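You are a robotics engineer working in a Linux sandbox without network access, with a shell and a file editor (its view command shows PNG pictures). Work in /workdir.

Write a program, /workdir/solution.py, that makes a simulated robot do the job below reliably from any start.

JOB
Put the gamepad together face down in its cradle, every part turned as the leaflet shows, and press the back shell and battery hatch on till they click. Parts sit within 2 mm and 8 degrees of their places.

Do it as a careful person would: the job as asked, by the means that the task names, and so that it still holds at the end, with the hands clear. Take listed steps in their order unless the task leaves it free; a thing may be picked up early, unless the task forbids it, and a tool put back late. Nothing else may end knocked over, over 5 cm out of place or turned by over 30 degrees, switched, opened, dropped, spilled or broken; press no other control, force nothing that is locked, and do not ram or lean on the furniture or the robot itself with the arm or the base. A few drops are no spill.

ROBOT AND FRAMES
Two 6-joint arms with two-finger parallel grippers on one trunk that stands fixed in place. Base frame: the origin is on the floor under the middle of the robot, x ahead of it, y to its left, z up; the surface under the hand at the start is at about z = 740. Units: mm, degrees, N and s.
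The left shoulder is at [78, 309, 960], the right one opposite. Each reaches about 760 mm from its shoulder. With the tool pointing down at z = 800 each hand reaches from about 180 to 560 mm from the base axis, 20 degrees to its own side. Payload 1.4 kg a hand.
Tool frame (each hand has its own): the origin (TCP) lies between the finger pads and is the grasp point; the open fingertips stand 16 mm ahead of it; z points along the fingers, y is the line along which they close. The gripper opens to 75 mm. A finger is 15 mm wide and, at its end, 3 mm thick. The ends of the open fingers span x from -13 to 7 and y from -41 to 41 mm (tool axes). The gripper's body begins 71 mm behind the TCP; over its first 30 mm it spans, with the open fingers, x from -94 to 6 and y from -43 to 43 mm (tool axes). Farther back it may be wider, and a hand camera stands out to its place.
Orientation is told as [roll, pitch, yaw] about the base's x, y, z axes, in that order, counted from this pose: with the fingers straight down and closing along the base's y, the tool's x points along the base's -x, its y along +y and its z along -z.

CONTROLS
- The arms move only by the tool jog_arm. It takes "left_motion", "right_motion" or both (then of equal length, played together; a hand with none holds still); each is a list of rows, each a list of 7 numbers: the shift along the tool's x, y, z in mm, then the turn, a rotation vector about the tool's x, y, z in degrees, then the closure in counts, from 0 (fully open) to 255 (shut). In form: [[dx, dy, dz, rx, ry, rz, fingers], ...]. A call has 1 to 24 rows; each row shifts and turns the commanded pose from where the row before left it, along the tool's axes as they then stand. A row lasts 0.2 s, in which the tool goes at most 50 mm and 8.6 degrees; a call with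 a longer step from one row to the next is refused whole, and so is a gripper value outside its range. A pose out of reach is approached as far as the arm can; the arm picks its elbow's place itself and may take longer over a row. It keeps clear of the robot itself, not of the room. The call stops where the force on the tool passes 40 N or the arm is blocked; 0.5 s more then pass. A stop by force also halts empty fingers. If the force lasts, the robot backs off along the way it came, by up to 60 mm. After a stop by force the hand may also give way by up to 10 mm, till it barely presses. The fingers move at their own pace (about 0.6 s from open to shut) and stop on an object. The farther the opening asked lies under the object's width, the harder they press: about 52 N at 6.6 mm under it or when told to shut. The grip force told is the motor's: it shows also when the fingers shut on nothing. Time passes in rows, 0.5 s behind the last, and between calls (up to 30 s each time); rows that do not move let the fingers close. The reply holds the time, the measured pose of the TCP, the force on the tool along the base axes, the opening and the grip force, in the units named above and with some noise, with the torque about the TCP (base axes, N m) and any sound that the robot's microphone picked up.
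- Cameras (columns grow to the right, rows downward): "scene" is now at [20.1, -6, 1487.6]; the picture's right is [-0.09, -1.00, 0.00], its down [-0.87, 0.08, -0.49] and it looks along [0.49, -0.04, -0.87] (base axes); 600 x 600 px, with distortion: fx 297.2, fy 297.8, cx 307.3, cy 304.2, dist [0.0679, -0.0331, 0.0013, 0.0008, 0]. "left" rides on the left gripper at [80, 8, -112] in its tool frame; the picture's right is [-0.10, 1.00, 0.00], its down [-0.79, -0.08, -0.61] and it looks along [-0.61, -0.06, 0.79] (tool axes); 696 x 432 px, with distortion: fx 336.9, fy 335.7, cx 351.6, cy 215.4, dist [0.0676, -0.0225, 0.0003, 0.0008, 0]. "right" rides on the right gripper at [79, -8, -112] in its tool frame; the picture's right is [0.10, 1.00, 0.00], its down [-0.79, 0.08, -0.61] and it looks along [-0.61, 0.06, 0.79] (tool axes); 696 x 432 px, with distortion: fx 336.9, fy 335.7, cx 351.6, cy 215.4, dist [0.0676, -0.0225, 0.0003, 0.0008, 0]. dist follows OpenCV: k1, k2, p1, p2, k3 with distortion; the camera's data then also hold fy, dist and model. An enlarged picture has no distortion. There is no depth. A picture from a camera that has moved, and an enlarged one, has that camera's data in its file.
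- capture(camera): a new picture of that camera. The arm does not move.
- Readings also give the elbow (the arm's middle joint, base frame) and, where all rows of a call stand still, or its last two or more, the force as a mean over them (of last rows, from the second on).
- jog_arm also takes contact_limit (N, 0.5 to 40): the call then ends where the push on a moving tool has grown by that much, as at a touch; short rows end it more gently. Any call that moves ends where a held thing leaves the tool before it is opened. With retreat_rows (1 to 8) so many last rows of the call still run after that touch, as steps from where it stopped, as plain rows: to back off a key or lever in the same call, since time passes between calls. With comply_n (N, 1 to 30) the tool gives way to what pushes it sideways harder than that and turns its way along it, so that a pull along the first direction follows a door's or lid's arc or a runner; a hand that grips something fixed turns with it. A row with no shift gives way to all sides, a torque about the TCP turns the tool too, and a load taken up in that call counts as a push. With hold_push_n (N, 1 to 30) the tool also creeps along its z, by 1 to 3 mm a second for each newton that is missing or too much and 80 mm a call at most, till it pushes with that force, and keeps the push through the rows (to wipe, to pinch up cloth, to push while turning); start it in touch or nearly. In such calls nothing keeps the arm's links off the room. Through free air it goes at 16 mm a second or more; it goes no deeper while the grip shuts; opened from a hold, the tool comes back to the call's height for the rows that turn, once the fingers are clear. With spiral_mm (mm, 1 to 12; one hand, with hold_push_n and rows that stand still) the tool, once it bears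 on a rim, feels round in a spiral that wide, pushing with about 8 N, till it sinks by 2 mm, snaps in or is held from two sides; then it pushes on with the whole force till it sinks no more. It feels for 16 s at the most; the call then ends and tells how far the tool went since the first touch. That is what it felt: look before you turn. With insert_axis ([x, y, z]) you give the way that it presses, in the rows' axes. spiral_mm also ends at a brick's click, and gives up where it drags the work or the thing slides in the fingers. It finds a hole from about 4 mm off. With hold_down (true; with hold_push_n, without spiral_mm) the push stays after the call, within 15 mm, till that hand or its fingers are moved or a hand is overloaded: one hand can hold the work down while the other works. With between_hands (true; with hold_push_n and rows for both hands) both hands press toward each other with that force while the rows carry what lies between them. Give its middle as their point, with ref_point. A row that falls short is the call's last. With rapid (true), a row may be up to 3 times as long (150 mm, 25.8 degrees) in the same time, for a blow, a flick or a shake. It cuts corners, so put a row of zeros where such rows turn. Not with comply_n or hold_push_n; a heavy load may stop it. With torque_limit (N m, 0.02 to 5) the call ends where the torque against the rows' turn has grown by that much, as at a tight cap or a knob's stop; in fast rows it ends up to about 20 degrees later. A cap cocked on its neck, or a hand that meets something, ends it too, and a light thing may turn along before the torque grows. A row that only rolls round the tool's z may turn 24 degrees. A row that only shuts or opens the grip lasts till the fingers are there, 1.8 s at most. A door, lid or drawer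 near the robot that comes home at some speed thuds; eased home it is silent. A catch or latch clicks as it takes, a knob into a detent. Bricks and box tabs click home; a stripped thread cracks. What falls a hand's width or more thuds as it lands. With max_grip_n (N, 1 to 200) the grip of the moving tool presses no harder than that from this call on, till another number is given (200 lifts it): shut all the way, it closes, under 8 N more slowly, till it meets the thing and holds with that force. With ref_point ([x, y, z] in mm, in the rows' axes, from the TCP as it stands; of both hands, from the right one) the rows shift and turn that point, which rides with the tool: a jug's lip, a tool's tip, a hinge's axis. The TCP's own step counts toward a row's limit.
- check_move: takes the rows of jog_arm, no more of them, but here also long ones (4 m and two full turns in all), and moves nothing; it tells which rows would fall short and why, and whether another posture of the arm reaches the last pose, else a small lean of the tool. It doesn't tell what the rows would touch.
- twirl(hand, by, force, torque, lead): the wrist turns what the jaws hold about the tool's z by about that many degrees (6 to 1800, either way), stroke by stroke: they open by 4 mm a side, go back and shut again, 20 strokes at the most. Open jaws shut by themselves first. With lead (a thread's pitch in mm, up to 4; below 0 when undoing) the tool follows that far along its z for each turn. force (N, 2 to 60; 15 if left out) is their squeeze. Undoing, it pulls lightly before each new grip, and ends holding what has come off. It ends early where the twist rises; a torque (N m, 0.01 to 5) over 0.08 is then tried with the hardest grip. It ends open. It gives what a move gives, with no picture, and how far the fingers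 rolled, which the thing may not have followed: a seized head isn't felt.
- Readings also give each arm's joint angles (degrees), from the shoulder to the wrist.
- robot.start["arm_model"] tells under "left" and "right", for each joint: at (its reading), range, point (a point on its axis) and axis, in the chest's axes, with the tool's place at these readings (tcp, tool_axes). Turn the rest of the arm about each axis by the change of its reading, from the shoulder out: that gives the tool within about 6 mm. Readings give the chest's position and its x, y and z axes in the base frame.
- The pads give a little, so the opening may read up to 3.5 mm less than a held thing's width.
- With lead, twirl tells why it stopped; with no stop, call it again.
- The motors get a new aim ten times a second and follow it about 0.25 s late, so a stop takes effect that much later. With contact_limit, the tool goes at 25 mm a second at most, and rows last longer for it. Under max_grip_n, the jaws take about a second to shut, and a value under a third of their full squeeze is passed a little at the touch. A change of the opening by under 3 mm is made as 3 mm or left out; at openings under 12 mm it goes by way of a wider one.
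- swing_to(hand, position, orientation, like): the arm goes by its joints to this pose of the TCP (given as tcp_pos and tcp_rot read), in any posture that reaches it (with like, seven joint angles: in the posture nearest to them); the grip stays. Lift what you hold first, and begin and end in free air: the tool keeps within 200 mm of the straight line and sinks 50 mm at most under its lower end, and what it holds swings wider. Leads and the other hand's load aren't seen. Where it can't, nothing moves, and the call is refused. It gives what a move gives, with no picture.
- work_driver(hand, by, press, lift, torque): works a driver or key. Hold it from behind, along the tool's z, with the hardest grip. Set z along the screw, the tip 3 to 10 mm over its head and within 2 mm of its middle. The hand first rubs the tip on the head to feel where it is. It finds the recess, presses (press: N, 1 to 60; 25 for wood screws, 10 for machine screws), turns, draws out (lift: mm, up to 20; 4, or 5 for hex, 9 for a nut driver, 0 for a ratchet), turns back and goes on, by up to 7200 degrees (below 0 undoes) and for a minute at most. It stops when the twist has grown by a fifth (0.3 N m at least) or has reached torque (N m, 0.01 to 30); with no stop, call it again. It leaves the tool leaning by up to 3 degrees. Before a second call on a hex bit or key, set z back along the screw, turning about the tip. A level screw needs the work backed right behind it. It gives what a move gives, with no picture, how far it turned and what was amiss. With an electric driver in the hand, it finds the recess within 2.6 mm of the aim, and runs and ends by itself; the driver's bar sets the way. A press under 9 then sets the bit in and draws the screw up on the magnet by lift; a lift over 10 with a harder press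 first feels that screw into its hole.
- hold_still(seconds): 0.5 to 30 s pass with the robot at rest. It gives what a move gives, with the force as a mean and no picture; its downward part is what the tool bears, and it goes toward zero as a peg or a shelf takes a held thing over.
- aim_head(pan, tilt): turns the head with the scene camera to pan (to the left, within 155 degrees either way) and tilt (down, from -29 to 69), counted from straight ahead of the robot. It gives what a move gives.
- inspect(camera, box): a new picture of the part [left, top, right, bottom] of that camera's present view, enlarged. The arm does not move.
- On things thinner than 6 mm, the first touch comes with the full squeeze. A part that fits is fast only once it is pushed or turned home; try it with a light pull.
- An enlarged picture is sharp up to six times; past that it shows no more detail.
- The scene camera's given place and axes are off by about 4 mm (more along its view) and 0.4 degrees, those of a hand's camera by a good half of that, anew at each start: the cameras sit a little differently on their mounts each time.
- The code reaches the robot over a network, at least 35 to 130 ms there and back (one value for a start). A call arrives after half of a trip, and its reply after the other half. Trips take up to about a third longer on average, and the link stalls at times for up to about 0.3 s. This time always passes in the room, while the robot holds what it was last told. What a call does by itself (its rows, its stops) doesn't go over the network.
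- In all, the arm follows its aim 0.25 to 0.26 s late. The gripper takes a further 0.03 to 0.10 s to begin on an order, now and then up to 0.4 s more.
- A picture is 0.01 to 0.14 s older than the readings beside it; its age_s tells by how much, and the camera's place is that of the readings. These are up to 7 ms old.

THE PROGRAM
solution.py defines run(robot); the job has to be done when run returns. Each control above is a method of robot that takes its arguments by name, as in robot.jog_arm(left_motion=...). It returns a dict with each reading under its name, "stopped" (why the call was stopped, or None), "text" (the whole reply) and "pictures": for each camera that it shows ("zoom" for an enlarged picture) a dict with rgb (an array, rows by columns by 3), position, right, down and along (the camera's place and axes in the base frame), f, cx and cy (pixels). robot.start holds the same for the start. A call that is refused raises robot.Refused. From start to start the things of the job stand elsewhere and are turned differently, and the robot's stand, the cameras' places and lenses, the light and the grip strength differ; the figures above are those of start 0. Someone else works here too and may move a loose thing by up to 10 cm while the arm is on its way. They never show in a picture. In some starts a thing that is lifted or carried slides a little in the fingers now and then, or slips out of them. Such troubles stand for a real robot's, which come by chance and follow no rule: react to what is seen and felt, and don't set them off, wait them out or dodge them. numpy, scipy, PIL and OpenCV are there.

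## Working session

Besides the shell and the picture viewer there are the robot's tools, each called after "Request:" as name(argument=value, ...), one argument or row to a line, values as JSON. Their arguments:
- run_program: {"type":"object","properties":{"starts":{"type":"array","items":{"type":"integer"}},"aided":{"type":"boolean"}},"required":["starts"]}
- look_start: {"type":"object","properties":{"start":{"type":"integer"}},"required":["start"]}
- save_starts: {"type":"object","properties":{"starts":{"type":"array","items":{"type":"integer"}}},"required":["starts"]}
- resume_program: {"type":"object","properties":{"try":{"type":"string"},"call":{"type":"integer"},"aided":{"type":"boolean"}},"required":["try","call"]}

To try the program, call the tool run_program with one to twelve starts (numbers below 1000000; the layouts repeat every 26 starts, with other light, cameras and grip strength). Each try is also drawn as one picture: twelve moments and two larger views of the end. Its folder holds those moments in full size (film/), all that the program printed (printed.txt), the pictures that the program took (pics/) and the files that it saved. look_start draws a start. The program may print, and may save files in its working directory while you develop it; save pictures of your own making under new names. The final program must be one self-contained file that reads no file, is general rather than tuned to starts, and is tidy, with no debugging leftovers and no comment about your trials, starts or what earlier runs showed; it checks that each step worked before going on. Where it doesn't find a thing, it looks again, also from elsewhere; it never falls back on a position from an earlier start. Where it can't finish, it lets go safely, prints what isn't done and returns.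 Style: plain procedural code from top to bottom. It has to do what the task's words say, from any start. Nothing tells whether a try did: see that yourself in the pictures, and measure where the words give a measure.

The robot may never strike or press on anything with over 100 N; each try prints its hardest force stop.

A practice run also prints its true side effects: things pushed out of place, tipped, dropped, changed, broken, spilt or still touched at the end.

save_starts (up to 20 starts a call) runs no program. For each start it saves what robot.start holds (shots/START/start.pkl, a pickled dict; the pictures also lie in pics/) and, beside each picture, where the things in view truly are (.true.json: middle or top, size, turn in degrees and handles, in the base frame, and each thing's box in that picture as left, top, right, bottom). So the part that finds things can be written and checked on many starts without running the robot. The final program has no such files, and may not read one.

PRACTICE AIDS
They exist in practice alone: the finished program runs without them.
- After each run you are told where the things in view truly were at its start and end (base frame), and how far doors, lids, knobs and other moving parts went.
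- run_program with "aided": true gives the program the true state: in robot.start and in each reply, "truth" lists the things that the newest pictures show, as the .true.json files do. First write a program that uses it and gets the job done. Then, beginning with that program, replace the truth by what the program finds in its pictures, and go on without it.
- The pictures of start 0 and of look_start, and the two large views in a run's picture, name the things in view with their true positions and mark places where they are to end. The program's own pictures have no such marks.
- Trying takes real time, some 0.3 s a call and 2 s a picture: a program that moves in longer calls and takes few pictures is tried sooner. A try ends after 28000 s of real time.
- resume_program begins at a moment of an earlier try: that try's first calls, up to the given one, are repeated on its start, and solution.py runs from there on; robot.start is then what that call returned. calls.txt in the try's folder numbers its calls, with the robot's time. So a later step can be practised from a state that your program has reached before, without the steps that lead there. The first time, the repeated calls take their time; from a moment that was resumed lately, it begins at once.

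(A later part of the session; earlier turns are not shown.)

```bash
cd /workdir; ls src; cat src/c_shapes.py src/d1_hand.py src/d2_shell.py src/e_parts.py
```

```text
a_geometry.py
b_arm.py
c_shapes.py
d1_hand.py
d2_shell.py
e_parts.py
f_vision.py
g_station.py
h_map.py
i_find.py
j_plan.py
k_move.py
l_handle.py
# ---------------------------------------------------------------- shape models

def level(outline, z):
    return np.c_[outline, np.full(len(outline), float(z))]


def circle(x, y, radius, count=32):
    angles = np.arange(count) * 2 * np.pi / count
    return np.c_[x + radius * np.cos(angles), y + radius * np.sin(angles)]


def rectangle(x, y, length, width, radius=0):
    arc = np.linspace(0, np.pi / 2, 5 if radius else 1)
    corners = [np.c_[x + i * (length / 2 - radius) + radius * np.cos(arc + k * np.pi / 2),
                     y + j * (width / 2 - radius) + radius * np.sin(arc + k * np.pi / 2)]
               for k, (i, j) in enumerate(((1, 1), (-1, 1), (-1, -1), (1, -1)))]
    return np.vstack(corners)


def cross(x, y, reach, half):
    arm = np.array([(half, -half), (reach, -half), (reach, half)])
    return np.vstack([arm @ spin(2, 90 * k)[:2, :2].T for k in range(4)]) + [x, y]


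def inset(outline, distance):
    along = np.roll(outline, -1, 0) - outline
    normal = along[:, ::-1] * [-1, 1] / norm(along)[:, None]
    mitre = normal + np.roll(normal, 1, 0)
    return outline + distance * mitre / (mitre * normal).sum(1)[:, None]


def solid(points, colour=None, drawn=True):
    """A convex piece. An edge is: its ends, its two faces' normals, whether it is a crease (0.5 for
    a bevel, which looks like one from afar), and how deep it lies in a hole."""
    points = np.asarray(points, float)
    hull, edges = ConvexHull(points), []
    for i, (corners, neighbours) in enumerate(zip(hull.simplices, hull.neighbors)):
        for k, j in enumerate(neighbours):
            a, b = hull.equations[i, :3], hull.equations[j, :3]
            if drawn and i < j and a @ b < 0.99999:
                ends = points[[corners[k - 1], corners[k - 2]]]
                near = hull.equations[(hull.equations[:, :3] @ ends.T + hull.equations[:, 3:]).min(1) > -0.65, :3]
                across = near[abs(near @ (ends[1] - ends[0])) < 0.05 * norm(ends[1] - ends[0])]
                edges.append(np.r_[ends.ravel(), a, b, max(a @ b < 0.6, 0.5 * ((across @ across.T).min() < 0.3)), 0])
    unique = np.unique(hull.equations.round(3), axis=0, return_index=True)[1]
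    return dict(points=points[hull.vertices], planes=hull.equations[unique], edges=np.reshape(edges, (-1, 14)),
                faces=points[hull.simplices], normals=hull.equations[:, :3], colour=colour)


def prism(outline, bottom, top, colour=None, drawn=True):
    return solid(np.vstack([level(outline, bottom), level(outline, top)]), colour, drawn)


def lathe(x, y, profile, count=32):
    return np.vstack([level(circle(x, y, radius, count), z) for radius, z in profile])


def block(centre, size, radius=0):
    """The corners of a box, with its edges rounded by radius."""
    steps = np.radians([0, 30, 60, 90] if radius > 1 else [0, 45, 90] if radius else [0])
    arc = [(np.cos(a) * np.cos(b), np.sin(a) * np.cos(b), np.sin(b)) for a in steps for b in steps]
    signs = np.array(list(itertools.product((1, -1), repeat=3)))
    return ((np.array(size) / 2 - radius + radius * np.array(arc)) * signs[:, None]).reshape(-1, 3) + centre


def loft(rings):
    """The edges of a body that is given by its outlines from the bottom to the top."""
    rings = np.array(rings)
    ahead = np.roll(rings, -1, 1)
    normals = np.cross(ahead[:-1] - rings[:-1], rings[1:] - rings[:-1])
    up = np.tile([0., 0, 1], (1, rings.shape[1], 1))
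    normals = np.vstack([-up, normals / norm(normals)[..., None], up])
    level_edges = np.dstack([rings, ahead, normals[:-1], normals[1:]])
    rising_edges = np.dstack([rings[:-1], rings[1:], normals[1:-1], np.roll(normals[1:-1], 1, 1)])
    edges = np.vstack([level_edges, rising_edges]).reshape(-1, 12)
    return np.c_[edges, (edges[:, 6:9] * edges[:, 9:]).sum(1) < 0.6, np.zeros(len(edges))]


def line(points, normal=(0, 0, 1), closed=True, sunk=0):
    """Edges drawn on a face."""
    edges = np.c_[points, np.roll(points, -1, 0), np.tile(np.r_[normal, normal, 1, sunk], (len(points), 1))]
    return edges if closed else edges[:-1]


def ring(x, y, radius, z, up=1):
    return line(level(circle(x, y, radius, 16), z), (0, 0, up))


def surface(piece, spacing):
    """Points spread over a convex piece, with their normals."""
    points, normals = [], []
    for (a, b, c), normal in zip(piece['faces'], piece['normals']):
        count = int(1.5 * max(norm(a - b), norm(b - c), norm(c - a)) / spacing) + 1
        i, j = np.triu_indices(count + 1)
        points.append(a + np.outer(i, b - a) / count + np.outer(j - i, c - a) / count)
        normals.append(np.tile(normal, (len(i), 1)))
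    points, normals = np.vstack([piece['points']] + points), np.vstack([0 * piece['points']] + normals)
    kept = np.unique(np.c_[points / spacing, 0.7 * normals[:, 2]].round(), axis=0, return_index=True)[1]
    return points[kept], normals[kept]


def shape(solids, lines=(), holes=()):
    points = np.vstack([s['points'] for s in solids])
    return dict(solids=solids, points=points, edges=np.vstack([s['edges'] for s in solids] + list(lines)),
                holes=[np.float32(hole) for hole in holes], planes=np.vstack([s['planes'] for s in solids]),
                first=np.cumsum([0] + [len(s['planes']) for s in solids[:-1]]), radius=norm(points).max())


def hidden(model, points, eye, shrink=0.12):
    """Which points the model hides from the eye."""
    planes = np.float32(model['planes'])
    a = np.float32(points) @ planes[:, :3].T + planes[:, 3] + np.float32(shrink)
    b = planes[:, :3] @ np.float32(eye) + planes[:, 3] + np.float32(shrink)
    crossing = a / (a - b + np.float32(1e-9))
    enters = np.maximum.reduceat(np.where(a > 0, np.where(b > 0, 2, crossing), 0), model['first'], axis=1)
    leaves = np.minimum.reduceat(np.where((a <= 0) & (b > 0), crossing, 1), model['first'], axis=1)
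    return (enters < leaves).any(1)


def finger(side):
    """A finger's pieces in the tool's frame, with its inner face at y = 0."""
    tip = [(7, 0, 15.55), (7, 2.17, 16), (7, 2.98, 14.94), (-4.1, 0, 15.55), (-4.1, 2.17, 16), (-5.1, 2.98, 14.94)]
    knee = [(7, 0, -11.9), (7, 7.71, -11.9), (-28.35, 0, -11.9), (-28.35, 4, -11.9)]
    root = [(7, 0, -45.3), (7, 21.5, -45.3), (-70, 0, -45.3), (-70, 6, -45.3)]
    heel = [(7, 0, -66), (7, 30, -66), (-94, 0, -66), (-94, 8, -66)]
    return [np.array(piece) * [1, side, 1] for piece in (tip + knee, knee + root, root + heel)]


@functools.lru_cache(maxsize=500)
def gripper(opening):
    fingers = [solid(piece + [0, side * opening / 2, 0]) for side in (1, -1) for piece in finger(side)]
    model = shape(fingers + [prism(rectangle(-44, 0, 102, 90), -130, -64)])
    heights = model['edges'][:, [2, 5]]
    upright = (np.ptp(heights, axis=1) > 0.1) & (heights.min(1) > -46)
    model['edges'] = model['edges'][upright | (heights.min(1) > 14)]
    model['edges'][:, 12] = 0
    return model


def hand_points():
    """Points on the hand for clearance checks: close together on the fingertips, farther apart on the
    rest. The fourth column tells which way a point goes as the fingers open."""
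    tips, rest = [], []
    for side in (1, -1):
        pieces = [solid(piece) for piece in finger(side)]
        fine, coarse = surface(pieces[0], 2.2)[0], np.vstack([surface(piece, 11)[0] for piece in pieces])
        tips.append(np.insert(fine[fine[:, 2] > -6], 3, side, axis=1))
        rest.append(np.insert(coarse[coarse[:, 2] < -10], 3, side, axis=1))
    camera = carry(frame(spin(1, -37.6), (87, 0, -121)), block((0, 0, 0), (24, 40, 24)))
    for piece, spacing in ((block((-44, 0, -80), (102, 90, 30)), 25), (block((-44, 0, -150), (60, 60, 110)), 40),
                           (block((40, 0, -120), (80, 24, 10)), 16), (camera, 14)):
        rest.append(np.insert(surface(solid(piece), spacing)[0], 3, 0, axis=1))
    return np.float32(np.vstack(tips)), np.float32(np.vstack(rest))


TIP_POINTS, BODY_POINTS = hand_points()
PINCH, SIGHT = np.array([2, 0, 12.5]), np.array([-0.53, 0, 0.848])


# The front shell's frame: x toward the shoulder buttons, y to the left, z up from its inner face.
HALF_OUTLINE = np.array([
    (32.1, 26), (32, 45), (31.9, 56), (29.8, 64), (27.4, 67.9), (23.4, 72.6), (18.4, 75.5), (10.7, 78.1), (2, 79.8),
    (-12, 81.3), (-24, 82.4), (-33, 82.9), (-42, 82.7), (-54, 81.5), (-60.6, 79.5), (-67.1, 75.3), (-69.8, 71.3),
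    (-71.4, 64.5), (-71.1, 60), (-68.3, 53.4), (-64.5, 49.5), (-57, 45.5), (-50, 42.2), (-41, 38.2), (-37, 35),
    (-34.1, 29.9), (-33.1, 22.5)])
OUTLINE = np.vstack([HALF_OUTLINE, HALF_OUTLINE[::-1] * [1, -1]])
BUTTON_HOLES = [(13, 46), (0, 59), (0, 33), (-13, 46)]
PINS = [(15, 61, 1.6, 12), (-15, 31, 1.6, 12), (10, 16, 1.6, 12), (27.5, 41, 1.6, 10), (-24.5, 30, 2, 18.4)]


def front_shell(walls=True):
    holes = [circle(x, y, 5.45) for x, y in BUTTON_HOLES + [(9, 0)]]
    holes += [rectangle(-6, 11, 5.5, 12.55), rectangle(-6, -11, 5.5, 12.55), cross(0, -46, 13.26, 4.58)]
    lines = [line(level(hole, 0)) for hole in holes] + [line(level(hole, -3), sunk=3) for hole in holes]
    lines += [line(level(circle(x, y, radius), 0)) for x, y in BUTTON_HOLES for radius in (6.77, 7.54)]
    solids, lip, inner = [], inset(OUTLINE, 2.43), inset(OUTLINE, 3.95)
    for i in range(len(OUTLINE)):
        k = [i, (i + 1) % len(OUTLINE)]
        if OUTLINE[k, 0].min() > 31 and OUTLINE[k, 1].prod() > 0:
            continue
        solids += [prism(np.vstack([OUTLINE[k], inner[k]]), -3, 9, drawn=False),
                   prism(np.vstack([lip[k], inner[k]]), 8, 11.45, drawn=False)]
        if walls:
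            rims = ((OUTLINE, 9), (lip, 9), (lip, 11.45), (inner, 11.45), (inner, 0))
            lines += [line(level(rim[k], z), closed=False) for rim, z in rims]
    for side in (1, -1):
        for x, y, radius, height in PINS:
            profile = [(radius, -0.5), (radius, height - 2), (0.6, height)]
            solids.append(solid(lathe(x, side * y, profile, 12), drawn=walls))
        a, b = rectangle(-43, side * 63, 18.7, 18.7), rectangle(-43, side * 63, 21.6, 21.6)
        solids += [prism(np.vstack([a[[i, i - 1]], b[[i, i - 1]]]), -0.5, 4, drawn=False) for i in range(4)]
        lines += [line(level(rim, z)) for rim, z in ((a, 0), (b, 0), (b, 4))]
    model = shape(solids, lines, holes)
    model['edges'] = model['edges'][model['edges'][:, [2, 5]].max(1) != -0.5]
    return model


SHELL, SHELL_HOLES = front_shell(), front_shell(walls=False)


# ---------------------------------------------------------------- the parts

# Each part's frame has the front shell's axes when the part is in its place.
COLOURS = dict(mat=(70, 110, 95), yellow=(200, 173, 38), green=(52, 110, 55), red=(156, 50, 45), purple=(90, 62, 123),
               white=(195, 197, 180), grey=(118, 123, 121), black=(52, 55, 53), pink=(180, 134, 144),
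               blue=(130, 168, 190), slate=(52, 55, 57), board=(30, 73, 48), navy=(36, 46, 70), gold=(110, 88, 30),
               ochre=(160, 133, 32), label=(86, 88, 84))
BAY, BACK_TOP = -2, 12.4


def button(colour):
    return shape([solid(lathe(0, 0, [(3.47, -7.05), (5.2, -5), (5.2, 1)]), colour),
                  solid(lathe(0, 0, [(6.6, 0), (6.6, 6.45), (6.05, 7)]), colour)])


def menu_button():
    return shape([solid(block((0, 0, -1.55), (4.9, 11.9, 9.1), 1.28), 'grey'),
                  solid(block((0, 0, 3.4), (8.95, 14.97, 6.8), 0.7), 'grey')])


def direction_pad(disc_drawn=True):
    arms = [solid(block((0, 0, -2), size, 1.29), 'black') for size in ((25.8, 8.65, 10), (8.65, 25.8, 10))]
    return shape(arms + [solid(lathe(0, 0, [(15.47, 0), (15.47, 6.4), (14.85, 7)]), 'black', disc_drawn)])


def shoulder_button():
    return shape([prism(rectangle(-2, 0, 8.04, 26, 0.87), -6.48, 6.48, 'black'),
                  solid(block((3.9, 0, 0), (3.8, 25.7, 12.7), 1.6), 'black')],
                 [ring(-3, 0, 2.04, 6.48), ring(-3, 0, 2.04, -6.48, -1)])


def contact_pad(outline, colour, holes, dots, radius):
    return shape([prism(outline, -2.5, 2.5, colour)], [ring(x, y, radius, 2.5) for x, y in dots] +
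                 [ring(x, y, 2.11, 2.5 * up, up) for x, y in holes for up in (1, -1)])


def motor():
    weight, disc = block((-13, 0, 2), (6.07, 12.4, 6.07), 3.03), lathe(0, 0, [(5.55, 8), (5.55, 9.66)], 16)
    return shape([solid(block((0, 0, 0), (18.04, 18.04, 15.95), 2.93), 'black'), solid(weight, 'gold'),
                  solid(disc @ spin(1, 90).T), prism(rectangle(0, 0, 12.04, 12.04), 7, 8, 'label')])


def circuit_board():
    board = prism(rectangle(0, 0, 50, 128, 3.3), -1.6, 0, 'board')
    board['edges'] = board['edges'][board['edges'][:, [2, 5]].min(1) == 0]
    tops = ((-21.95, 0, 6, 23.8, 3.7, 'white'), (20.85, 0, 7, 17.7, 3.2, None), (0, 0, 13.9, 13.9, 1.55, 'black'),
            (3, -35, 13.95, 18, 1.9, None))
    return shape([board] + [prism(rectangle(*top[:4]), -0.5, *top[4:]) for top in tops],
                 [ring(-20.5, y, 2.38, 0) for y in (30, -30)])


def wall(length, thickness, bottom, eaves, ridge):
    """The corners of a gabled wall that runs along y."""
    profile = [(side * x, z) for side in (1, -1) for x, z in ((thickness / 2, bottom), (thickness / 2, eaves), (0.1, ridge))]
    return np.array([(x, end * length / 2, z) for x, z in profile for end in (1, -1)])


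def back_shell():
    rings = [level(inset(OUTLINE, step), z) for step, z in ((0.15, 0), (0.15, 9.2), (1, 11.2), (2.3, BACK_TOP))]
    x, y = OUTLINE.T
    solids = [solid(np.vstack([r[some] for r in rings]), 'slate', drawn=False)
              for some in (x > -33.5, (y > 37) & (x < 5), (y < -37) & (x < 5))]
    solids.append(solid(carry(at(BAY), wall(51.2, 2.7, BACK_TOP, 19, 19.6))))
    lines = [loft(rings)]
    for side in (1, -1):
        solids += [solid(carry(at(BAY + side * 17.6), wall(53, 2.1, BACK_TOP, 19.4, 20.5))),
                   solid(carry(at(BAY, side * 26.6, 0, 90), wall(37.3, 2.1, BACK_TOP, 19.4, 20.5)))]
        lines += [line(level(cross(BAY + side * 8.9, -side * 18.35, 3.62, 0.97), BACK_TOP + 0.15)),
                  line(level(rectangle(BAY + side * 8.9, side * 18.35, 1.94, 7.24), BACK_TOP + 0.15))]
    return shape(solids, lines)


def cell():
    profiles = (([(6.3, -24.46), (7.08, -23.7), (7.08, 9.44)], 'navy'), ([(2.7, 23), (2.7, 25.25)], None),
                ([(7.08, 9.44), (7.08, 23.7), (6.3, 24.46)], 'ochre'))
    return shape([solid(lathe(0, 0, profile) @ spin(0, -90).T, colour) for profile, colour in profiles])


def hatch():
    body = np.vstack([level(rectangle(0, 0, 41.9 - bevel, 59.9 - bevel), z) for bevel, z in ((0, -8.4), (0, 7.95), (0.9, 8.4))])
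    return shape([solid(body, 'slate')], [line(level(rectangle(0, y, 20, 1.36), 8.6)) for y in (-6, -2, 2, 6)])


def turns(axis, count):
    return spin(axis, np.arange(count) * 360 / count)


def grip(centre, axes, width, slack=2.5, cost=0):
    """Ways to pinch a part: where, along which axis, how wide it is there, how much higher the pinch
    may lie, and how unwelcome it is."""
    return [np.r_[centre, axis, width, slack, cost] for axis in axes]


def kind(model, colour, grips, symmetries, rests, entry, drop, lever, force=12, proud=0, crown=None):
    """entry: height over its place at which the part meets its guides; drop: from how high it may be
    let go; lever: distance of the guides from its middle; rests: the axes on which it can stand."""
    grips = np.array(grips)
    closing = grips[:, 3:6]
    across = np.cross(closing, [0.36, 0.48, 0.8])
    across = np.where(abs(closing[:, 2:]) < 0.5, np.cross(closing, [0, 0, 1]), across)
    across /= norm(across)[:, None]
    R = np.stack([across, closing, np.cross(across, closing)], -1)[:, None] @ turns(1, 72)
    standing = dict(zip(('+z', '-z', '+y', '-y', '+x', '-x'), [*spin(0, [0, 180, 90, -90]), *spin(1, [-90, 90])]))
    lies = {}
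    for lie in np.vstack([turns(2, 24) @ standing[up] for up in rests.split()]):
        lies.setdefault(min(tuple(same.round(2).ravel()) for same in lie @ symmetries), lie)
    spacing = max(2, model['radius'] / 9)
    skin = [(*surface(piece, spacing), piece['colour']) for piece in model['solids']]
    grasps = frame(R, grips[:, None, :3] - R @ PINCH).reshape(-1, 4, 4)
    weights = np.array([10, 10, 10, 1])
    tree = cKDTree((grasps * weights).reshape(-1, 16))
    twins = np.array([tree.query((S @ grasps * weights).reshape(-1, 16))[1] for S in frame(symmetries)])
    width, slack, cost = np.repeat(grips[:, 6:], 72, axis=0).T
    return dict(model=model, colour=colour, grasps=grasps, twins=twins, width=width, slack=slack, cost=cost,
                symmetries=frame(symmetries), lies=np.array(list(lies.values())), entry=entry, drop=drop, lever=lever,
                force=force, proud=proud, crown=crown, skin=np.vstack([s[0] for s in skin]), normals=np.vstack([s[1] for s in skin]),
                tints=np.vstack([np.tile(COLOURS.get(s[2], (0, 0, 0)), (len(s[0]), 1)) for s in skin]))


def catalogue():
    x, y, z = ([axis, -axis] for axis in np.eye(3))
    round_, one, all_ways = turns(2, 24)[:, 0], turns(2, 1), '+z -z +y -y +x -x'
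    corners, dots = list(itertools.product((15, -15), repeat=2)), [(13, 0), (-13, 0), (0, 13), (0, -13)]
    large = contact_pad(rectangle(0, 0, 40, 40, 7), 'pink', corners, dots, 3.2)
    small = contact_pad(rectangle(0, 0, 29, 42, 4), 'blue', [(8.5, 16), (8.5, -16)],
                        [(7.5, 0), (-7.5, 11), (-7.5, -11)], 2.8)
    board_grips = sum((grip((0, k, 0.3), x, 50, 1, abs(k) / 20) for k in (0, 20, -20)), [])
    kinds = {
        'back shell': kind(back_shell(), 'slate', grip((BAY, 0, 17), x, 37.3, 1.5) + grip((BAY, 0, 17), y, 55.3, 1.5),
                           one, '+z', 3, 0, 70, 30, 2, (BAY - 8.9, 0, BACK_TOP)),
        'circuit board': kind(circuit_board(), 'board', board_grips + grip((-22, 0, 3), y, 23.8, 2, 1.5),
                              one, '+z', 6.5, 2, 35, 20),
        'hatch': kind(hatch(), 'slate', grip((0, 0, 3), x, 41.9, 3) + grip((0, 0, 3), y, 59.9, 3),
                      turns(2, 2), '+z', 8, 0, 30, 20, 2, (0, 0, 8.6)),
        'large pad': kind(large, 'pink', grip((0, 0, 0), x + y, 40, 2), turns(2, 4), '+z -z', 5, 1.5, 21, 8),
        'small pad': kind(small, 'blue', grip((0, 0, 0), x, 29, 2) + grip((0, 0, 0), y, 42, 2),
                          one, '+z -z', 5, 1.5, 18, 8),
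        'cell': kind(cell(), 'navy', grip((0, 0, 0), turns(1, 24)[:, 0], 14.2, 1.5) + grip((0, 0.4, 0), y, 49.7, 3, 0.5),
                     turns(1, 24), '+z +y', 7.5, 4, 20),
        'direction pad': kind(direction_pad(), 'black', grip((0, 0, 3.5), round_, 31), turns(2, 4), '+z -z', 7.1, 3, 13),
        'shoulder button': kind(shoulder_button(), 'black', grip((0, 0, 0), x, 11.8, 5) + grip((-1, 0, 0), y, 26, 5),
                                turns(0, 2), all_ways, 10, 4, 10),
        'motor': kind(motor(), 'black', grip((0, 0, 1), y, 18, 4) + grip((0, 0, 0), z, 16, 4) +
                      grip((-3.2, 0, 2), x, 25.7, 2, 3), one, '+z -z +y -y -x', 4, 1.5, 9),
        'menu button': kind(menu_button(), 'grey', grip((0, 0, 3.4), x, 9) + grip((0, 0, 3.4), y, 15),
                            turns(2, 2), all_ways, 6.1, 2.5, 6)}
    for colour in ('yellow', 'green', 'red', 'purple', 'white'):
        kinds[colour + ' button'] = kind(button(colour), colour, grip((0, 0, 3.5), round_, 13.2), turns(2, 24),
                                         '+z -z +y', 7, 3, 0)
    # The direction pad's cross shows under its disc only in a slanting view.
    pad = kinds['direction pad']
    pad['cost'] = pad['cost'] + 20 * np.maximum(abs(pad['grasps'][:, 2, :3] @ SIGHT) - 0.62, 0)
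    return kinds


KINDS, CROSS = catalogue(), direction_pad(disc_drawn=False)

# The leaflet's steps: each part and its place.
STEPS = [('yellow button', at(13, 46)), ('green button', at(0, 59)), ('red button', at(0, 33)),
         ('purple button', at(-13, 46)), ('menu button', at(-6, 11)), ('menu button', at(-6, -11)),
         ('white button', at(9, 0)), ('direction pad', at(0, -46)),
         ('shoulder button', at(30.5, 41, 6.5)), ('shoulder button', at(30.5, -41, 6.5)),
         ('large pad', at(0, 46, 9.5)), ('large pad', at(0, -46, 9.5)), ('small pad', at(1.5, 0, 9.5)),
         ('motor', at(-43, 63, 8)), ('motor', at(-43, -63, 8)), ('circuit board', at(-4, 0, 13.6)),
         ('back shell', at(0, 0, 9)),
         ('cell', at(BAY + 8.9, 0.4, 9 + BACK_TOP + 7.1, 180)), ('cell', at(BAY - 8.9, -0.4, 9 + BACK_TOP + 7.1)),
         ('hatch', at(BAY, 0, 9 + BACK_TOP + 8.4))]
```

```bash
cd /workdir; cat src/f_vision.py src/g_station.py src/h_map.py
```

```text
# ---------------------------------------------------------------- pictures and fitting

def project(view, points):
    local = (np.atleast_2d(points) - view['pose'][:3, 3]) @ view['pose'][:3, :3]
    return local[:, :2] / np.maximum(local[:, 2:], 1) * view['f'] + view['centre']


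def rays(view, pixels):
    x = (np.atleast_2d(pixels) - view['centre']) / view['f']
    return np.c_[x, np.ones(len(x))] @ view['pose'][:3, :3].T


def on_level(view, pixels, z):
    d = rays(view, pixels)
    return view['pose'][:3, 3] + d * (z - view['pose'][2, 3]) / d[:, 2:]


def snap(robot, camera, points, margin=0):
    """An enlarged picture that holds these points with a margin in mm round them."""
    lens = STATION['lens', camera]
    pose = tool_pose(camera) @ ARMS[camera]['mount'] if camera in SIDE else STATION['head']
    local = carry(inv(pose), np.atleast_2d(points))
    x = local[:, :2] / np.maximum(local[:, 2:], 20)
    pixels = x * (1 + lens['dist'][0] * np.minimum((x ** 2).sum(1), 1))[:, None] * lens['f'] + [lens['cx'], lens['cy']]
    size = lens['size']
    span = np.ptp(pixels, axis=0) + 2 * margin * lens['f'] / max(local[:, 2].mean(), 20)
    span = size * np.clip((span / size).max(), 1 / 6, 0.8)
    corner = np.clip((pixels.min(0) + pixels.max(0) - span) / 2, 0, size - span)
    picture = robot.inspect(camera=camera, box=[int(v) for v in np.r_[corner, corner + span]])['pictures']['zoom']
    view = dict(camera=camera, pose=told_camera(picture), f=picture['f'], size=size, blockers=[],
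                centre=np.array([picture['cx'], picture['cy']]), rgb=np.asarray(picture['rgb']))
    if camera in SIDE:
        arm = ARMS[camera]
        track(camera, view['pose'] @ inv(arm['told_mount']))
        view.update(q=arm['q'], pose=tool_pose(camera) @ arm['mount'], opening=arm['opening'],
                    blockers=[(gripper(arm['opening']), tool_pose(camera))])
    return view


def smooth(view):
    if 'smooth' not in view:
        view['smooth'] = cv2.GaussianBlur(np.float32(view['rgb']), (0, 0), 0.9)
    return view['smooth']


def sample(image, pixels):
    pixels = np.float32(pixels).reshape(len(pixels), -1, 2)
    return cv2.remap(image, pixels, None, cv2.INTER_LINEAR, borderMode=cv2.BORDER_REPLICATE)


def in_sight(model, T, view, points, others):
    """Which points of a model show in the picture."""
    pixels = project(view, carry(T, points))
    seen = ((pixels > 3) & (pixels < view['size'] - 4)).all(1)
    eye = view['pose'][:3, 3]
    for body, pose, shrink in [(model, T, 0.12)] + [(body, pose, -0.5) for body, pose in view['blockers'] + list(others)]:
        toward, aside = T[:3, 3] - eye, pose[:3, 3] - eye
        if seen.any() and norm(np.cross(toward / norm(toward), aside)) < 1.3 * (model['radius'] + body['radius']):
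            back = inv(pose)
            seen[seen] = ~hidden(body, carry(back @ T, points[seen]), carry(back, eye), shrink)
    return seen


def edge_points(model, T, view, others=(), gap=6, most=500):
    """Points along the model's visible edges, and the edges' directions, in the model's frame."""
    eye, edges = carry(inv(T), view['pose'][:3, 3]), model['edges']
    sight = eye - edges[:, :3]
    first, second = (sight * edges[:, 6:9]).sum(1) > 0, (sight * edges[:, 9:12]).sum(1) > 0
    edges = edges[(first != second) | (first & (edges[:, 12] > 0.7 * (view['f'] > 5 * norm(eye))))]
    a, b = project(view, carry(T, edges[:, :3])), project(view, carry(T, edges[:, 3:6]))
    inside = (np.maximum(a, b) > 0).all(1) & (np.minimum(a, b) < view['size']).all(1)
    edges, lengths = edges[inside], np.minimum(norm(a - b)[inside], 2000)
    ends = np.cumsum(lengths)
    gap = max(gap, lengths.sum() / most / 2)
    marks = np.arange(gap / 2, lengths.sum(), gap)
    k = np.searchsorted(ends, marks)
    edges, along = edges[k], edges[k, 3:6] - edges[k, :3]
    points = edges[:, 3:6] - along * ((ends[k] - marks) / lengths[k])[:, None]
    seen = in_sight(model, T, view, points, others)
    for i in np.nonzero(seen & (edges[:, 13] > 0))[0]:
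        mouth = points[i] + (eye - points[i]) * edges[i, 13] / (eye[2] - points[i, 2])
        seen[i] = any(cv2.pointPolygonTest(hole, (mouth[0], mouth[1]), True) > 0.3 for hole in model['holes'])
    return points[seen], (along / norm(along)[:, None])[seen]


def edge_normals(view, points, directions):
    pixels = project(view, points)
    along = project(view, points + 0.1 * directions) - pixels
    return pixels, along[:, ::-1] * [1, -1] / (norm(along)[:, None] + 1e-9)


def find_edges(view, pixels, normals, reach):
    """Where the picture has edges across each point's normal, and how clear they are (0 to 1)."""
    steps = np.arange(-reach - 1, reach + 2)[None, :, None] * normals[:, None]
    profile = sum(sample(smooth(view), (pixels + k * normals[:, ::-1] * [1, -1])[:, None] + steps) for k in (-2, 0, 2)) / 3
    slope = norm(profile[:, 2:] - profile[:, :-2]) / 2
    a, b, c = slope[:, :-2], slope[:, 1:-1], slope[:, 2:]
    peak = (b > a) & (b >= c)
    contrast = np.maximum(b - 0.4 * np.median(slope) - 0.2, 0) / (profile[:, 2:-2].mean(2) + 25)
    places = np.arange(1 - reach, reach) + peak * 0.5 * (a - c) / np.minimum(a - 2 * b + c, -1e-6)
    return places, peak * contrast / (contrast + 0.035)


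def belief(*spreads, axes=np.eye(3), pivot=(0, 0, 0)):
    """Information matrix from the standard deviations along three axes and of the turns about them."""
    root = np.kron(np.eye(2), axes) / spreads
    root[3:, :3] = np.radians(np.cross(pivot, root[:3, :3].T)).T
    return root @ root.T


def fit(model, T, views, prior, others=(), reaches=(10, 5, 2.5), expected=None, gap=6):
    """Refine a pose on the pictures' edges. Gives the pose, the share of the model's edges that the
    pictures bear out, and the information matrix."""
    expected = T if expected is None else expected
    for reach in reaches:
        found = []
        for view in views:
            points, directions = edge_points(model, T, view, others, gap)
            if len(points) > 5:
                pixels, normals = edge_normals(view, carry(T, points), directions @ T[:3, :3].T)
                found.append((view, points, pixels, normals, *find_edges(view, pixels, normals, int(reach) + 4)))
        if not found:
            return expected, 0, prior
        for step in (2, 2.5, 3.2, 4):
            information, pull, support = prior.copy(), -prior @ offset(T, expected), []
            for view, points, pixels, normals, places, clarity in found:
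                world = carry(T, points)
                now, R = project(view, world), view['pose'][:3, :3]
                depth = (world - view['pose'][:3, 3]) @ R[:, 2]
                slope = np.c_[normals * view['f'], -((now - view['centre']) * normals).sum(1)] @ R.T / depth[:, None]
                J = np.c_[slope, np.radians(np.cross(world - T[:3, 3], slope))]
                grain = np.hypot(0.8, 0.08 * view['f'] / depth.mean())
                spread = max(reach / step, grain)
                misses = places - ((now - pixels) * normals).sum(1)[:, None]
                weights = clarity * np.exp(-0.5 * (misses / spread) ** 2)
                best = np.arange(len(points)), weights.argmax(1)
                weight = weights[best] / (2 * spread ** 2 + (0.5 * view['f'] / depth) ** 2)
                information += J.T @ (J * weight[:, None])
                pull += J.T @ (weight * misses[best])
                support.append((clarity * np.exp(-0.5 * (misses / (1.6 * grain)) ** 2)).max(1))
            T = shifted(T, np.linalg.solve(information, pull))
    return T, np.concatenate(support).mean(), information


def edge_map(view, scale):
    """Edge direction (as a doubled angle) and clarity for each pixel of a reduced picture."""
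    if ('edges', scale) not in view:
        image = cv2.resize(np.log(smooth(view) + 25), None, fx=1 / scale, fy=1 / scale, interpolation=cv2.INTER_AREA)
        gx, gy = cv2.Sobel(image, -1, 1, 0) / 8, cv2.Sobel(image, -1, 0, 1) / 8
        xx, yy, xy = (gx * gx).sum(2), (gy * gy).sum(2), (gx * gy).sum(2)
        size = np.sqrt(xx + yy) + 1e-6
        view['edges', scale] = np.dstack([xx - yy, 2 * xy]) / (size * (size + 0.08))[..., None]
    return view['edges', scale]


def slide(model, T, view, reach, others=(), scale=2):
    """Shift a pose across the picture, by up to `reach` mm, to where its edges match best."""
    points, directions = edge_points(model, T, view, others, gap=2 * scale, most=120)
    if len(points) < 6:
        return T, 0
    eye = view['pose'][:3, 3]
    r = int(reach * view['f'] / norm(T[:3, 3] - eye) / scale) + 1
    field = cv2.copyMakeBorder(edge_map(view, scale), *[r + 2] * 4, cv2.BORDER_CONSTANT)
    pixels, normals = edge_normals(view, carry(T, points), directions @ T[:3, :3].T)
    doubled = np.c_[normals[:, 0] ** 2 - normals[:, 1] ** 2, 2 * normals[:, 0] * normals[:, 1]].astype(np.float32)
    corners = np.round((pixels + 0.5) / scale - 0.5).astype(int) + 2
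    votes = sum(field[v:v + 2 * r + 1, u:u + 2 * r + 1] @ d for (u, v), d in zip(corners, doubled)) / len(points)
    v, u = np.unravel_index(votes.argmax(), votes.shape)
    middle = pixels.mean(0)
    a, b = rays(view, [middle, middle + scale * np.array([u - r, v - r])])
    R = rotation(np.degrees(np.cross(a, b)) / norm(a) / norm(b))
    return frame(R, eye - R @ eye) @ T, votes[v, u]


# ---------------------------------------------------------------- work station and calibration

TABLE, MAT, PLATE = 740, 750, 759
STATION = {}
PARKED = {hand: inverse(hand, tool([250, 35 + 405 * side, 1000], 10 * side, 10)) for hand, side in SIDE.items()}


def easing(rows):
    """Shares of a way that begins and ends slowly, without its two ends."""
    share = np.linspace(0, 1, int(rows) + 4)[1:-1, None]
    return share ** 2 * (3 - 2 * share)


def swing(robot, hand, goal):
    """Go straight to joint angles, high over the table."""
    q = ARMS[hand]['q']
    follow(robot, hand, list(q + (goal - q) * easing(abs(goal - q).max() / 5.2)) + [goal], learn=True)


def start_cameras(robot):
    STATION['head'] = told_camera(robot.start['pictures']['scene'])
    for camera, picture in robot.start['pictures'].items():
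        STATION['lens', camera] = dict(picture, rgb=None, size=np.array(picture['rgb'].shape[1::-1]))


def find_shell(robot):
    """The front shell is the largest pale thing on the green mat."""
    view = snap(robot, 'scene', level(rectangle(450, 0, 500, 1000), MAT))
    r, g, b = np.moveaxis(smooth(view), 2, 0)
    green = cv2.morphologyEx(np.uint8((g > 1.15 * r + 2) & (b > r) & (b < 1.1 * g)), cv2.MORPH_OPEN, np.ones((3, 3)))
    outline = max(cv2.findContours(green, cv2.RETR_EXTERNAL, cv2.CHAIN_APPROX_SIMPLE)[0], key=cv2.contourArea)
    mat = cv2.fillPoly(np.zeros_like(green), [cv2.convexHull(outline)], 1) > 0
    pale = mat & (r > 0.85 * g) & (g > 1.1 * np.median(g[mat]))
    _, _, stats, centres = cv2.connectedComponentsWithStats(np.uint8(pale))
    middle = on_level(view, centres[1 + stats[1:, cv2.CC_STAT_AREA].argmax()], PLATE)[0]
    overview, view = view, snap(robot, 'scene', middle, 125)
    tries = [slide(SHELL, at(*middle, yaw) @ at(x=14), view, 20) for yaw in range(-20, 21, 4)]
    T = max(tries, key=lambda t: t[1])[0]
    T = at(*on_level(view, project(view, T[:3, 3]), PLATE)[0], rotvec(T[:3, :3])[2])
    prior = belief(5, 5, 0.01, 0.01, 0.01, 3)
    T, _, _ = fit(SHELL_HOLES, T, [view], prior, reaches=(6, 3))
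    T, support, _ = fit(SHELL, T, [view], prior, reaches=(2.5, 2))
    STATION['cradle'] = STATION['shell'] = T
    balance(overview)
    map_station()
    return support


def viewpoint(point, yaw, pitch, range_, rise=20):
    """The tool pose from which the hand's camera sees a point `rise` degrees over its axis."""
    T = tool([0, 0, 0], yaw, pitch)
    angle = np.radians(37.6 - rise)
    T[:3, 3] = point - carry(T, [80 - range_ * np.sin(angle), 0, range_ * np.cos(angle) - 112])
    return T


def locate_shell(view, guess, doubt):
    """The empty shell's pose in a picture, from a guess that may be `doubt` mm off."""
    prior = belief(doubt, doubt, doubt, *[doubt / 3] * 3)
    sight = guess[:3, 3] - view['pose'][:3, 3]
    turns = np.arange(-6, 7, 3) if doubt > 6 else [0]
    starts = [slide(SHELL, shifted(guess, np.r_[0, 0, 0, turn * sight / norm(sight)]), view, 3 * doubt) for turn in turns]
    best = guess, 0, prior
    for T, _ in sorted(starts, key=lambda s: -s[1])[:2]:
        T, _, _ = fit(SHELL_HOLES, T, [view], prior, reaches=(10, 6, 3))
        best = max(best, fit(SHELL, T, [view], prior, reaches=(4, 2.5)), key=lambda f: f[1])
    return best


def solve_correction(hand, sightings):
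    """The arm's correction that best explains where its camera saw the shell."""
    arm = ARMS[hand]

    def misfit(correction):
        errors = [weight @ offset(corrected(hand, q, correction) @ arm['mount'] @ seen, STATION['cradle'])
                  for q, seen, weight in sightings]
        return np.r_[np.ravel(errors), (correction - USUAL_CORRECTION) / CORRECTION_SPREAD]

    result = least_squares(misfit, arm['correction'], loss='soft_l1', f_scale=2, x_scale=CORRECTION_SPREAD, max_nfev=20)
    arm['correction'] = result.x
    return result.fun[:6 * len(sightings)].reshape(-1, 6)


def measure_mount(robot, hand):
    """Learn how the camera sits on the hand from a picture of the fingers. Tells whether that worked."""
    arm = ARMS[hand]
    set_fingers(robot, hand, 45, rows=3)
    view = snap(robot, hand, carry(tool_pose(hand), [0, 0, 0]), 22)
    set_fingers(robot, hand, 75)
    view.update(pose=arm['mount'], blockers=[])
    model, prior = gripper(view['opening']), belief(2.5, 2.5, 2.5, 0.2, 0.2, 0.2)
    T, _ = slide(model, at(), view, 8)
    T, support, _ = fit(model, at(*T[:3, 3]), [view], prior, reaches=(14, 8, 4, 2.5), expected=at())
    note('mount', hand, view=view, support=support, T=T)
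    if support > 0.4:
        arm['mount'] = inv(T) @ arm['mount']
    return support > 0.4


def sighting(view, T, information):
    spread = inv(information) + inv(belief(0.4, 0.4, 0.4, 0.1, 0.1, 0.1))
    return view['q'], inv(view['pose']) @ T, np.linalg.cholesky(inv(spread)).T


def calibrate(robot, hand):
    """Look at the shell from several sides to learn how the arm's readings are off."""
    arm, views, sightings, mounted = ARMS[hand], [], [], False
    middle = carry(STATION['cradle'], [-15, 0, 0])
    bearing = np.degrees(np.arctan2(middle[1] - 300 * SIDE[hand], middle[0] - 60))
    for yaw, pitch, roll, range_ in ((0, 10, 0, 260), (45, 0, 0, 240), (80, 15, 0, 220), (30, 25, -20, 230),
                                     (0, 35, 0, 250), (-30, 25, 20, 230), (-80, 15, 0, 220), (-45, 0, 0, 240),
                                     (0, 20, 0, 220)):
        for ease in np.linspace(0, 1, 11):
            T = viewpoint(middle, bearing + yaw * (1 - ease), pitch + (30 - pitch) * ease, range_, 15)
            pivot = at(*middle, bearing + yaw * (1 - ease))
            T = pivot @ frame(spin(0, roll)) @ inv(pivot) @ T
            if leeway(joints_for(hand, T)) > 6:
                break
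        else:
            continue
        swing(robot, hand, exact_joints(hand, T))
        mounted = mounted or measure_mount(robot, hand)
        view = snap(robot, hand, carry(STATION['cradle'], level(OUTLINE, 5)), 25 if len(sightings) < 2 else 5)
        T, support, information = locate_shell(view, STATION['cradle'], (12, 7, 4)[min(len(sightings), 2)])
        note('calibration', hand, view=view, items=[(SHELL, T)], support=support, off=offset(T, STATION['cradle']))
        views.append(view)
        if support > 0.4:
            sightings.append(sighting(view, T, information))
            solve_correction(hand, sightings)
    sightings = []
    for view in views:
        T = corrected(hand, view['q'], arm['correction'])
        view.update(pose=T @ arm['mount'], blockers=[(gripper(view['opening']), T)])
        T, support, information = locate_shell(view, STATION['cradle'], 2)
        note('again', hand, view=view, support=support, off=offset(T, STATION['cradle']))
        if support > 0.45:
            sightings.append(sighting(view, T, information))
    if len(sightings) < 5 or not mounted:
        raise Failure('the shell was not seen well enough to calibrate the arm')
    errors = solve_correction(hand, sightings)
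    note('calibrated', hand, correction=arm['correction'], rms=errors.std(0))
    balance(views[0])


# ---------------------------------------------------------------- height map of everything in the way

MAP_X, MAP_Y = np.arange(0, 1000), np.arange(-750, 750)
LOOSE, PLACED, MISTAKEN = [], [], []
CRADLE = shape([prism(OUTLINE, -3, 12)])
TRUNK = shape([prism(rectangle(100, 0, 130, 900), 880, 902)])


def mat_fixtures():
    """The mat with what is built onto it, in the cradle's frame: solid pieces, and the holes in them."""
    pieces = [prism(rectangle(33, 0, 299, 700), -20, -9), prism(rectangle(-38.5, 160, 110, 70, 5), -20, -1)]
    pieces += [prism(rectangle(x, 240, 19, 26, 4), -20, -0.5) for x in (-28.5, -73.5)]
    pieces += [prism(rectangle(x + i, -150 + j, 3, 7), -20, -5.5)
               for x in (-23.5, 18.5) for i in (-7, 7) for j in (-17, 17)]
    pieces += [prism(circle(x, y, 5, 12), -20, 7)
               for x, y in ((-20, 87.6), (-20, -87.6), (-78, 62), (-78, -62), (-39, 0), (37, 0))]
    plinths = ((76.5, 155, -12, 28, 28), (76.5, 225, 8, 28, 28), (141.5, 195, -8, 18, 30), (126.5, -35, 4, 36, 112))
    pieces += [solid(carry(at(x, y, -10.5, yaw), block((0, 0, 0), (a, b, 17)))) for x, y, yaw, a, b in plinths]
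    holes = [circle(x, y, 5.5, 12) for x, y in ((-78.5, 140), (-78.5, 180), (-38.5, 140), (-38.5, 180), (1.5, 180))]
    return pieces, holes + [rectangle(x, 240, 5.5, 12.5) for x in (-28.5, -73.5)]


FIXTURES = shape(mat_fixtures()[0] + [prism(rectangle(0, 0, 62, 150), -8, -0.7)])


def stamp(heights, pieces, T):
    """Raise a map to the top of convex pieces."""
    for piece in pieces:
        corners, planes = carry(T, piece['points'])[:, :2] - [MAP_X[0], MAP_Y[0]], piece['planes'] @ inv(T)
        rows, columns = (slice(max(int(a) - 1, 0), max(int(b) + 2, 0)) for a, b in zip(corners.min(0), corners.max(0)))
        planes = np.float32(planes - [0, 0, 0, 0.4] * norm(planes[:, :2])[:, None])
        x, y = np.float32(MAP_X[rows, None, None]), np.float32(MAP_Y[columns, None])
        rising = planes[:, 2] > 1e-4
        z = -(x * planes[:, 0] + y * planes[:, 1] + planes[:, 3]) / np.where(rising, planes[:, 2], np.minimum(planes[:, 2], -1e-4))
        top, bottom = z[..., rising].min(-1), z[..., ~rising].max(-1)
        heights[rows, columns] = np.maximum(heights[rows, columns], np.where(top >= bottom, top, 0))


def fill(heights, outline, T, z):
    corners = carry(T, level(outline, 0))[:, 1::-1] - [MAP_Y[0], MAP_X[0]]
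    cv2.fillPoly(heights, [np.int32(corners.round())], float(z))


def height_at(heights, points):
    rows = np.clip(points[..., 0] - (MAP_X[0] - 0.5), 0, len(MAP_X) - 1).astype(np.int32)
    columns = np.clip(points[..., 1] - (MAP_Y[0] - 0.5), 0, len(MAP_Y) - 1).astype(np.int32)
    return heights[rows, columns]


def map_station():
    """The map of what does not move: 'floor' is what a part can lie on, 'fixed' adds the rest."""
    cradle, (pieces, holes) = STATION['cradle'], mat_fixtures()
    floor = np.full((len(MAP_X), len(MAP_Y)), TABLE, np.float32)
    stamp(floor, pieces, cradle)
    for hole in holes:
        fill(floor, hole, cradle, MAT)
    fill(floor, OUTLINE, cradle, PLATE)
    fixed = floor.copy()
    stamp(fixed, SHELL['solids'], cradle)
    cables, cloth, wall = rectangle(290, 520, 400, 315), rectangle(380, -480, 270, 200), rectangle(0, -800, 2000, 400)
    for outline, z in ((cables, 756), (cloth, 810), (wall, 1500)):
        fill(fixed, outline, cradle, z)
    fixed[MAP_X < 170] = 920
    STATION.update(floor=floor, fixed=fixed)


def widened(heights, radius):
    return cv2.dilate(heights, cv2.getStructuringElement(cv2.MORPH_ELLIPSE if radius < 5 else cv2.MORPH_RECT,
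                                                         (2 * radius + 1,) * 2))


def obstacle_map(target=None, present=True):
    """All obstacles, with or without a target. The leaflet leans back behind the mat and the target."""
    heights, others = STATION['fixed'].copy(), np.zeros_like(STATION['fixed'])
    for part in PLACED:
        stamp(heights, part['kind']['model']['solids'], STATION['shell'] @ part['pose'])
    for part in LOOSE:
        if present or part is not target:
            stamp(heights if part is target else others, part['kind']['model']['solids'], part['pose'])
    foot = STATION['cradle'][0, 3] + 238
    if target:
        foot = max(foot, carry(target['pose'], target['kind']['skin'])[:, 0].max() + 8)
    leaflet = np.float32(np.minimum(TABLE + 3 * (MAP_X - foot), 1030))
    return np.maximum(np.maximum(heights, widened(others, 1)), leaflet[:, None])


def lift_needed(heights, tools, points, opening=0):
    """How far each tool pose has to rise for these points of it to be over the map."""
    tools, opening = np.float32(tools).reshape(-1, 4, 4), np.float32(opening).reshape(-1, 1)
    axes = np.concatenate([tools[:, :3, :3], tools[:, :3, 1:2] * opening[..., None] / 2], 2)[..., :points.shape[1]]
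    lifts = []
    for k in range(0, len(tools), 1000):
        world = np.float32(points) @ axes[k:k + 1000].transpose(0, 2, 1) + tools[k:k + 1000, None, :3, 3]
        lifts.append((height_at(heights, world) - world[..., 2]).max(1))
    return np.concatenate(lifts) if lifts else np.zeros(0)
```

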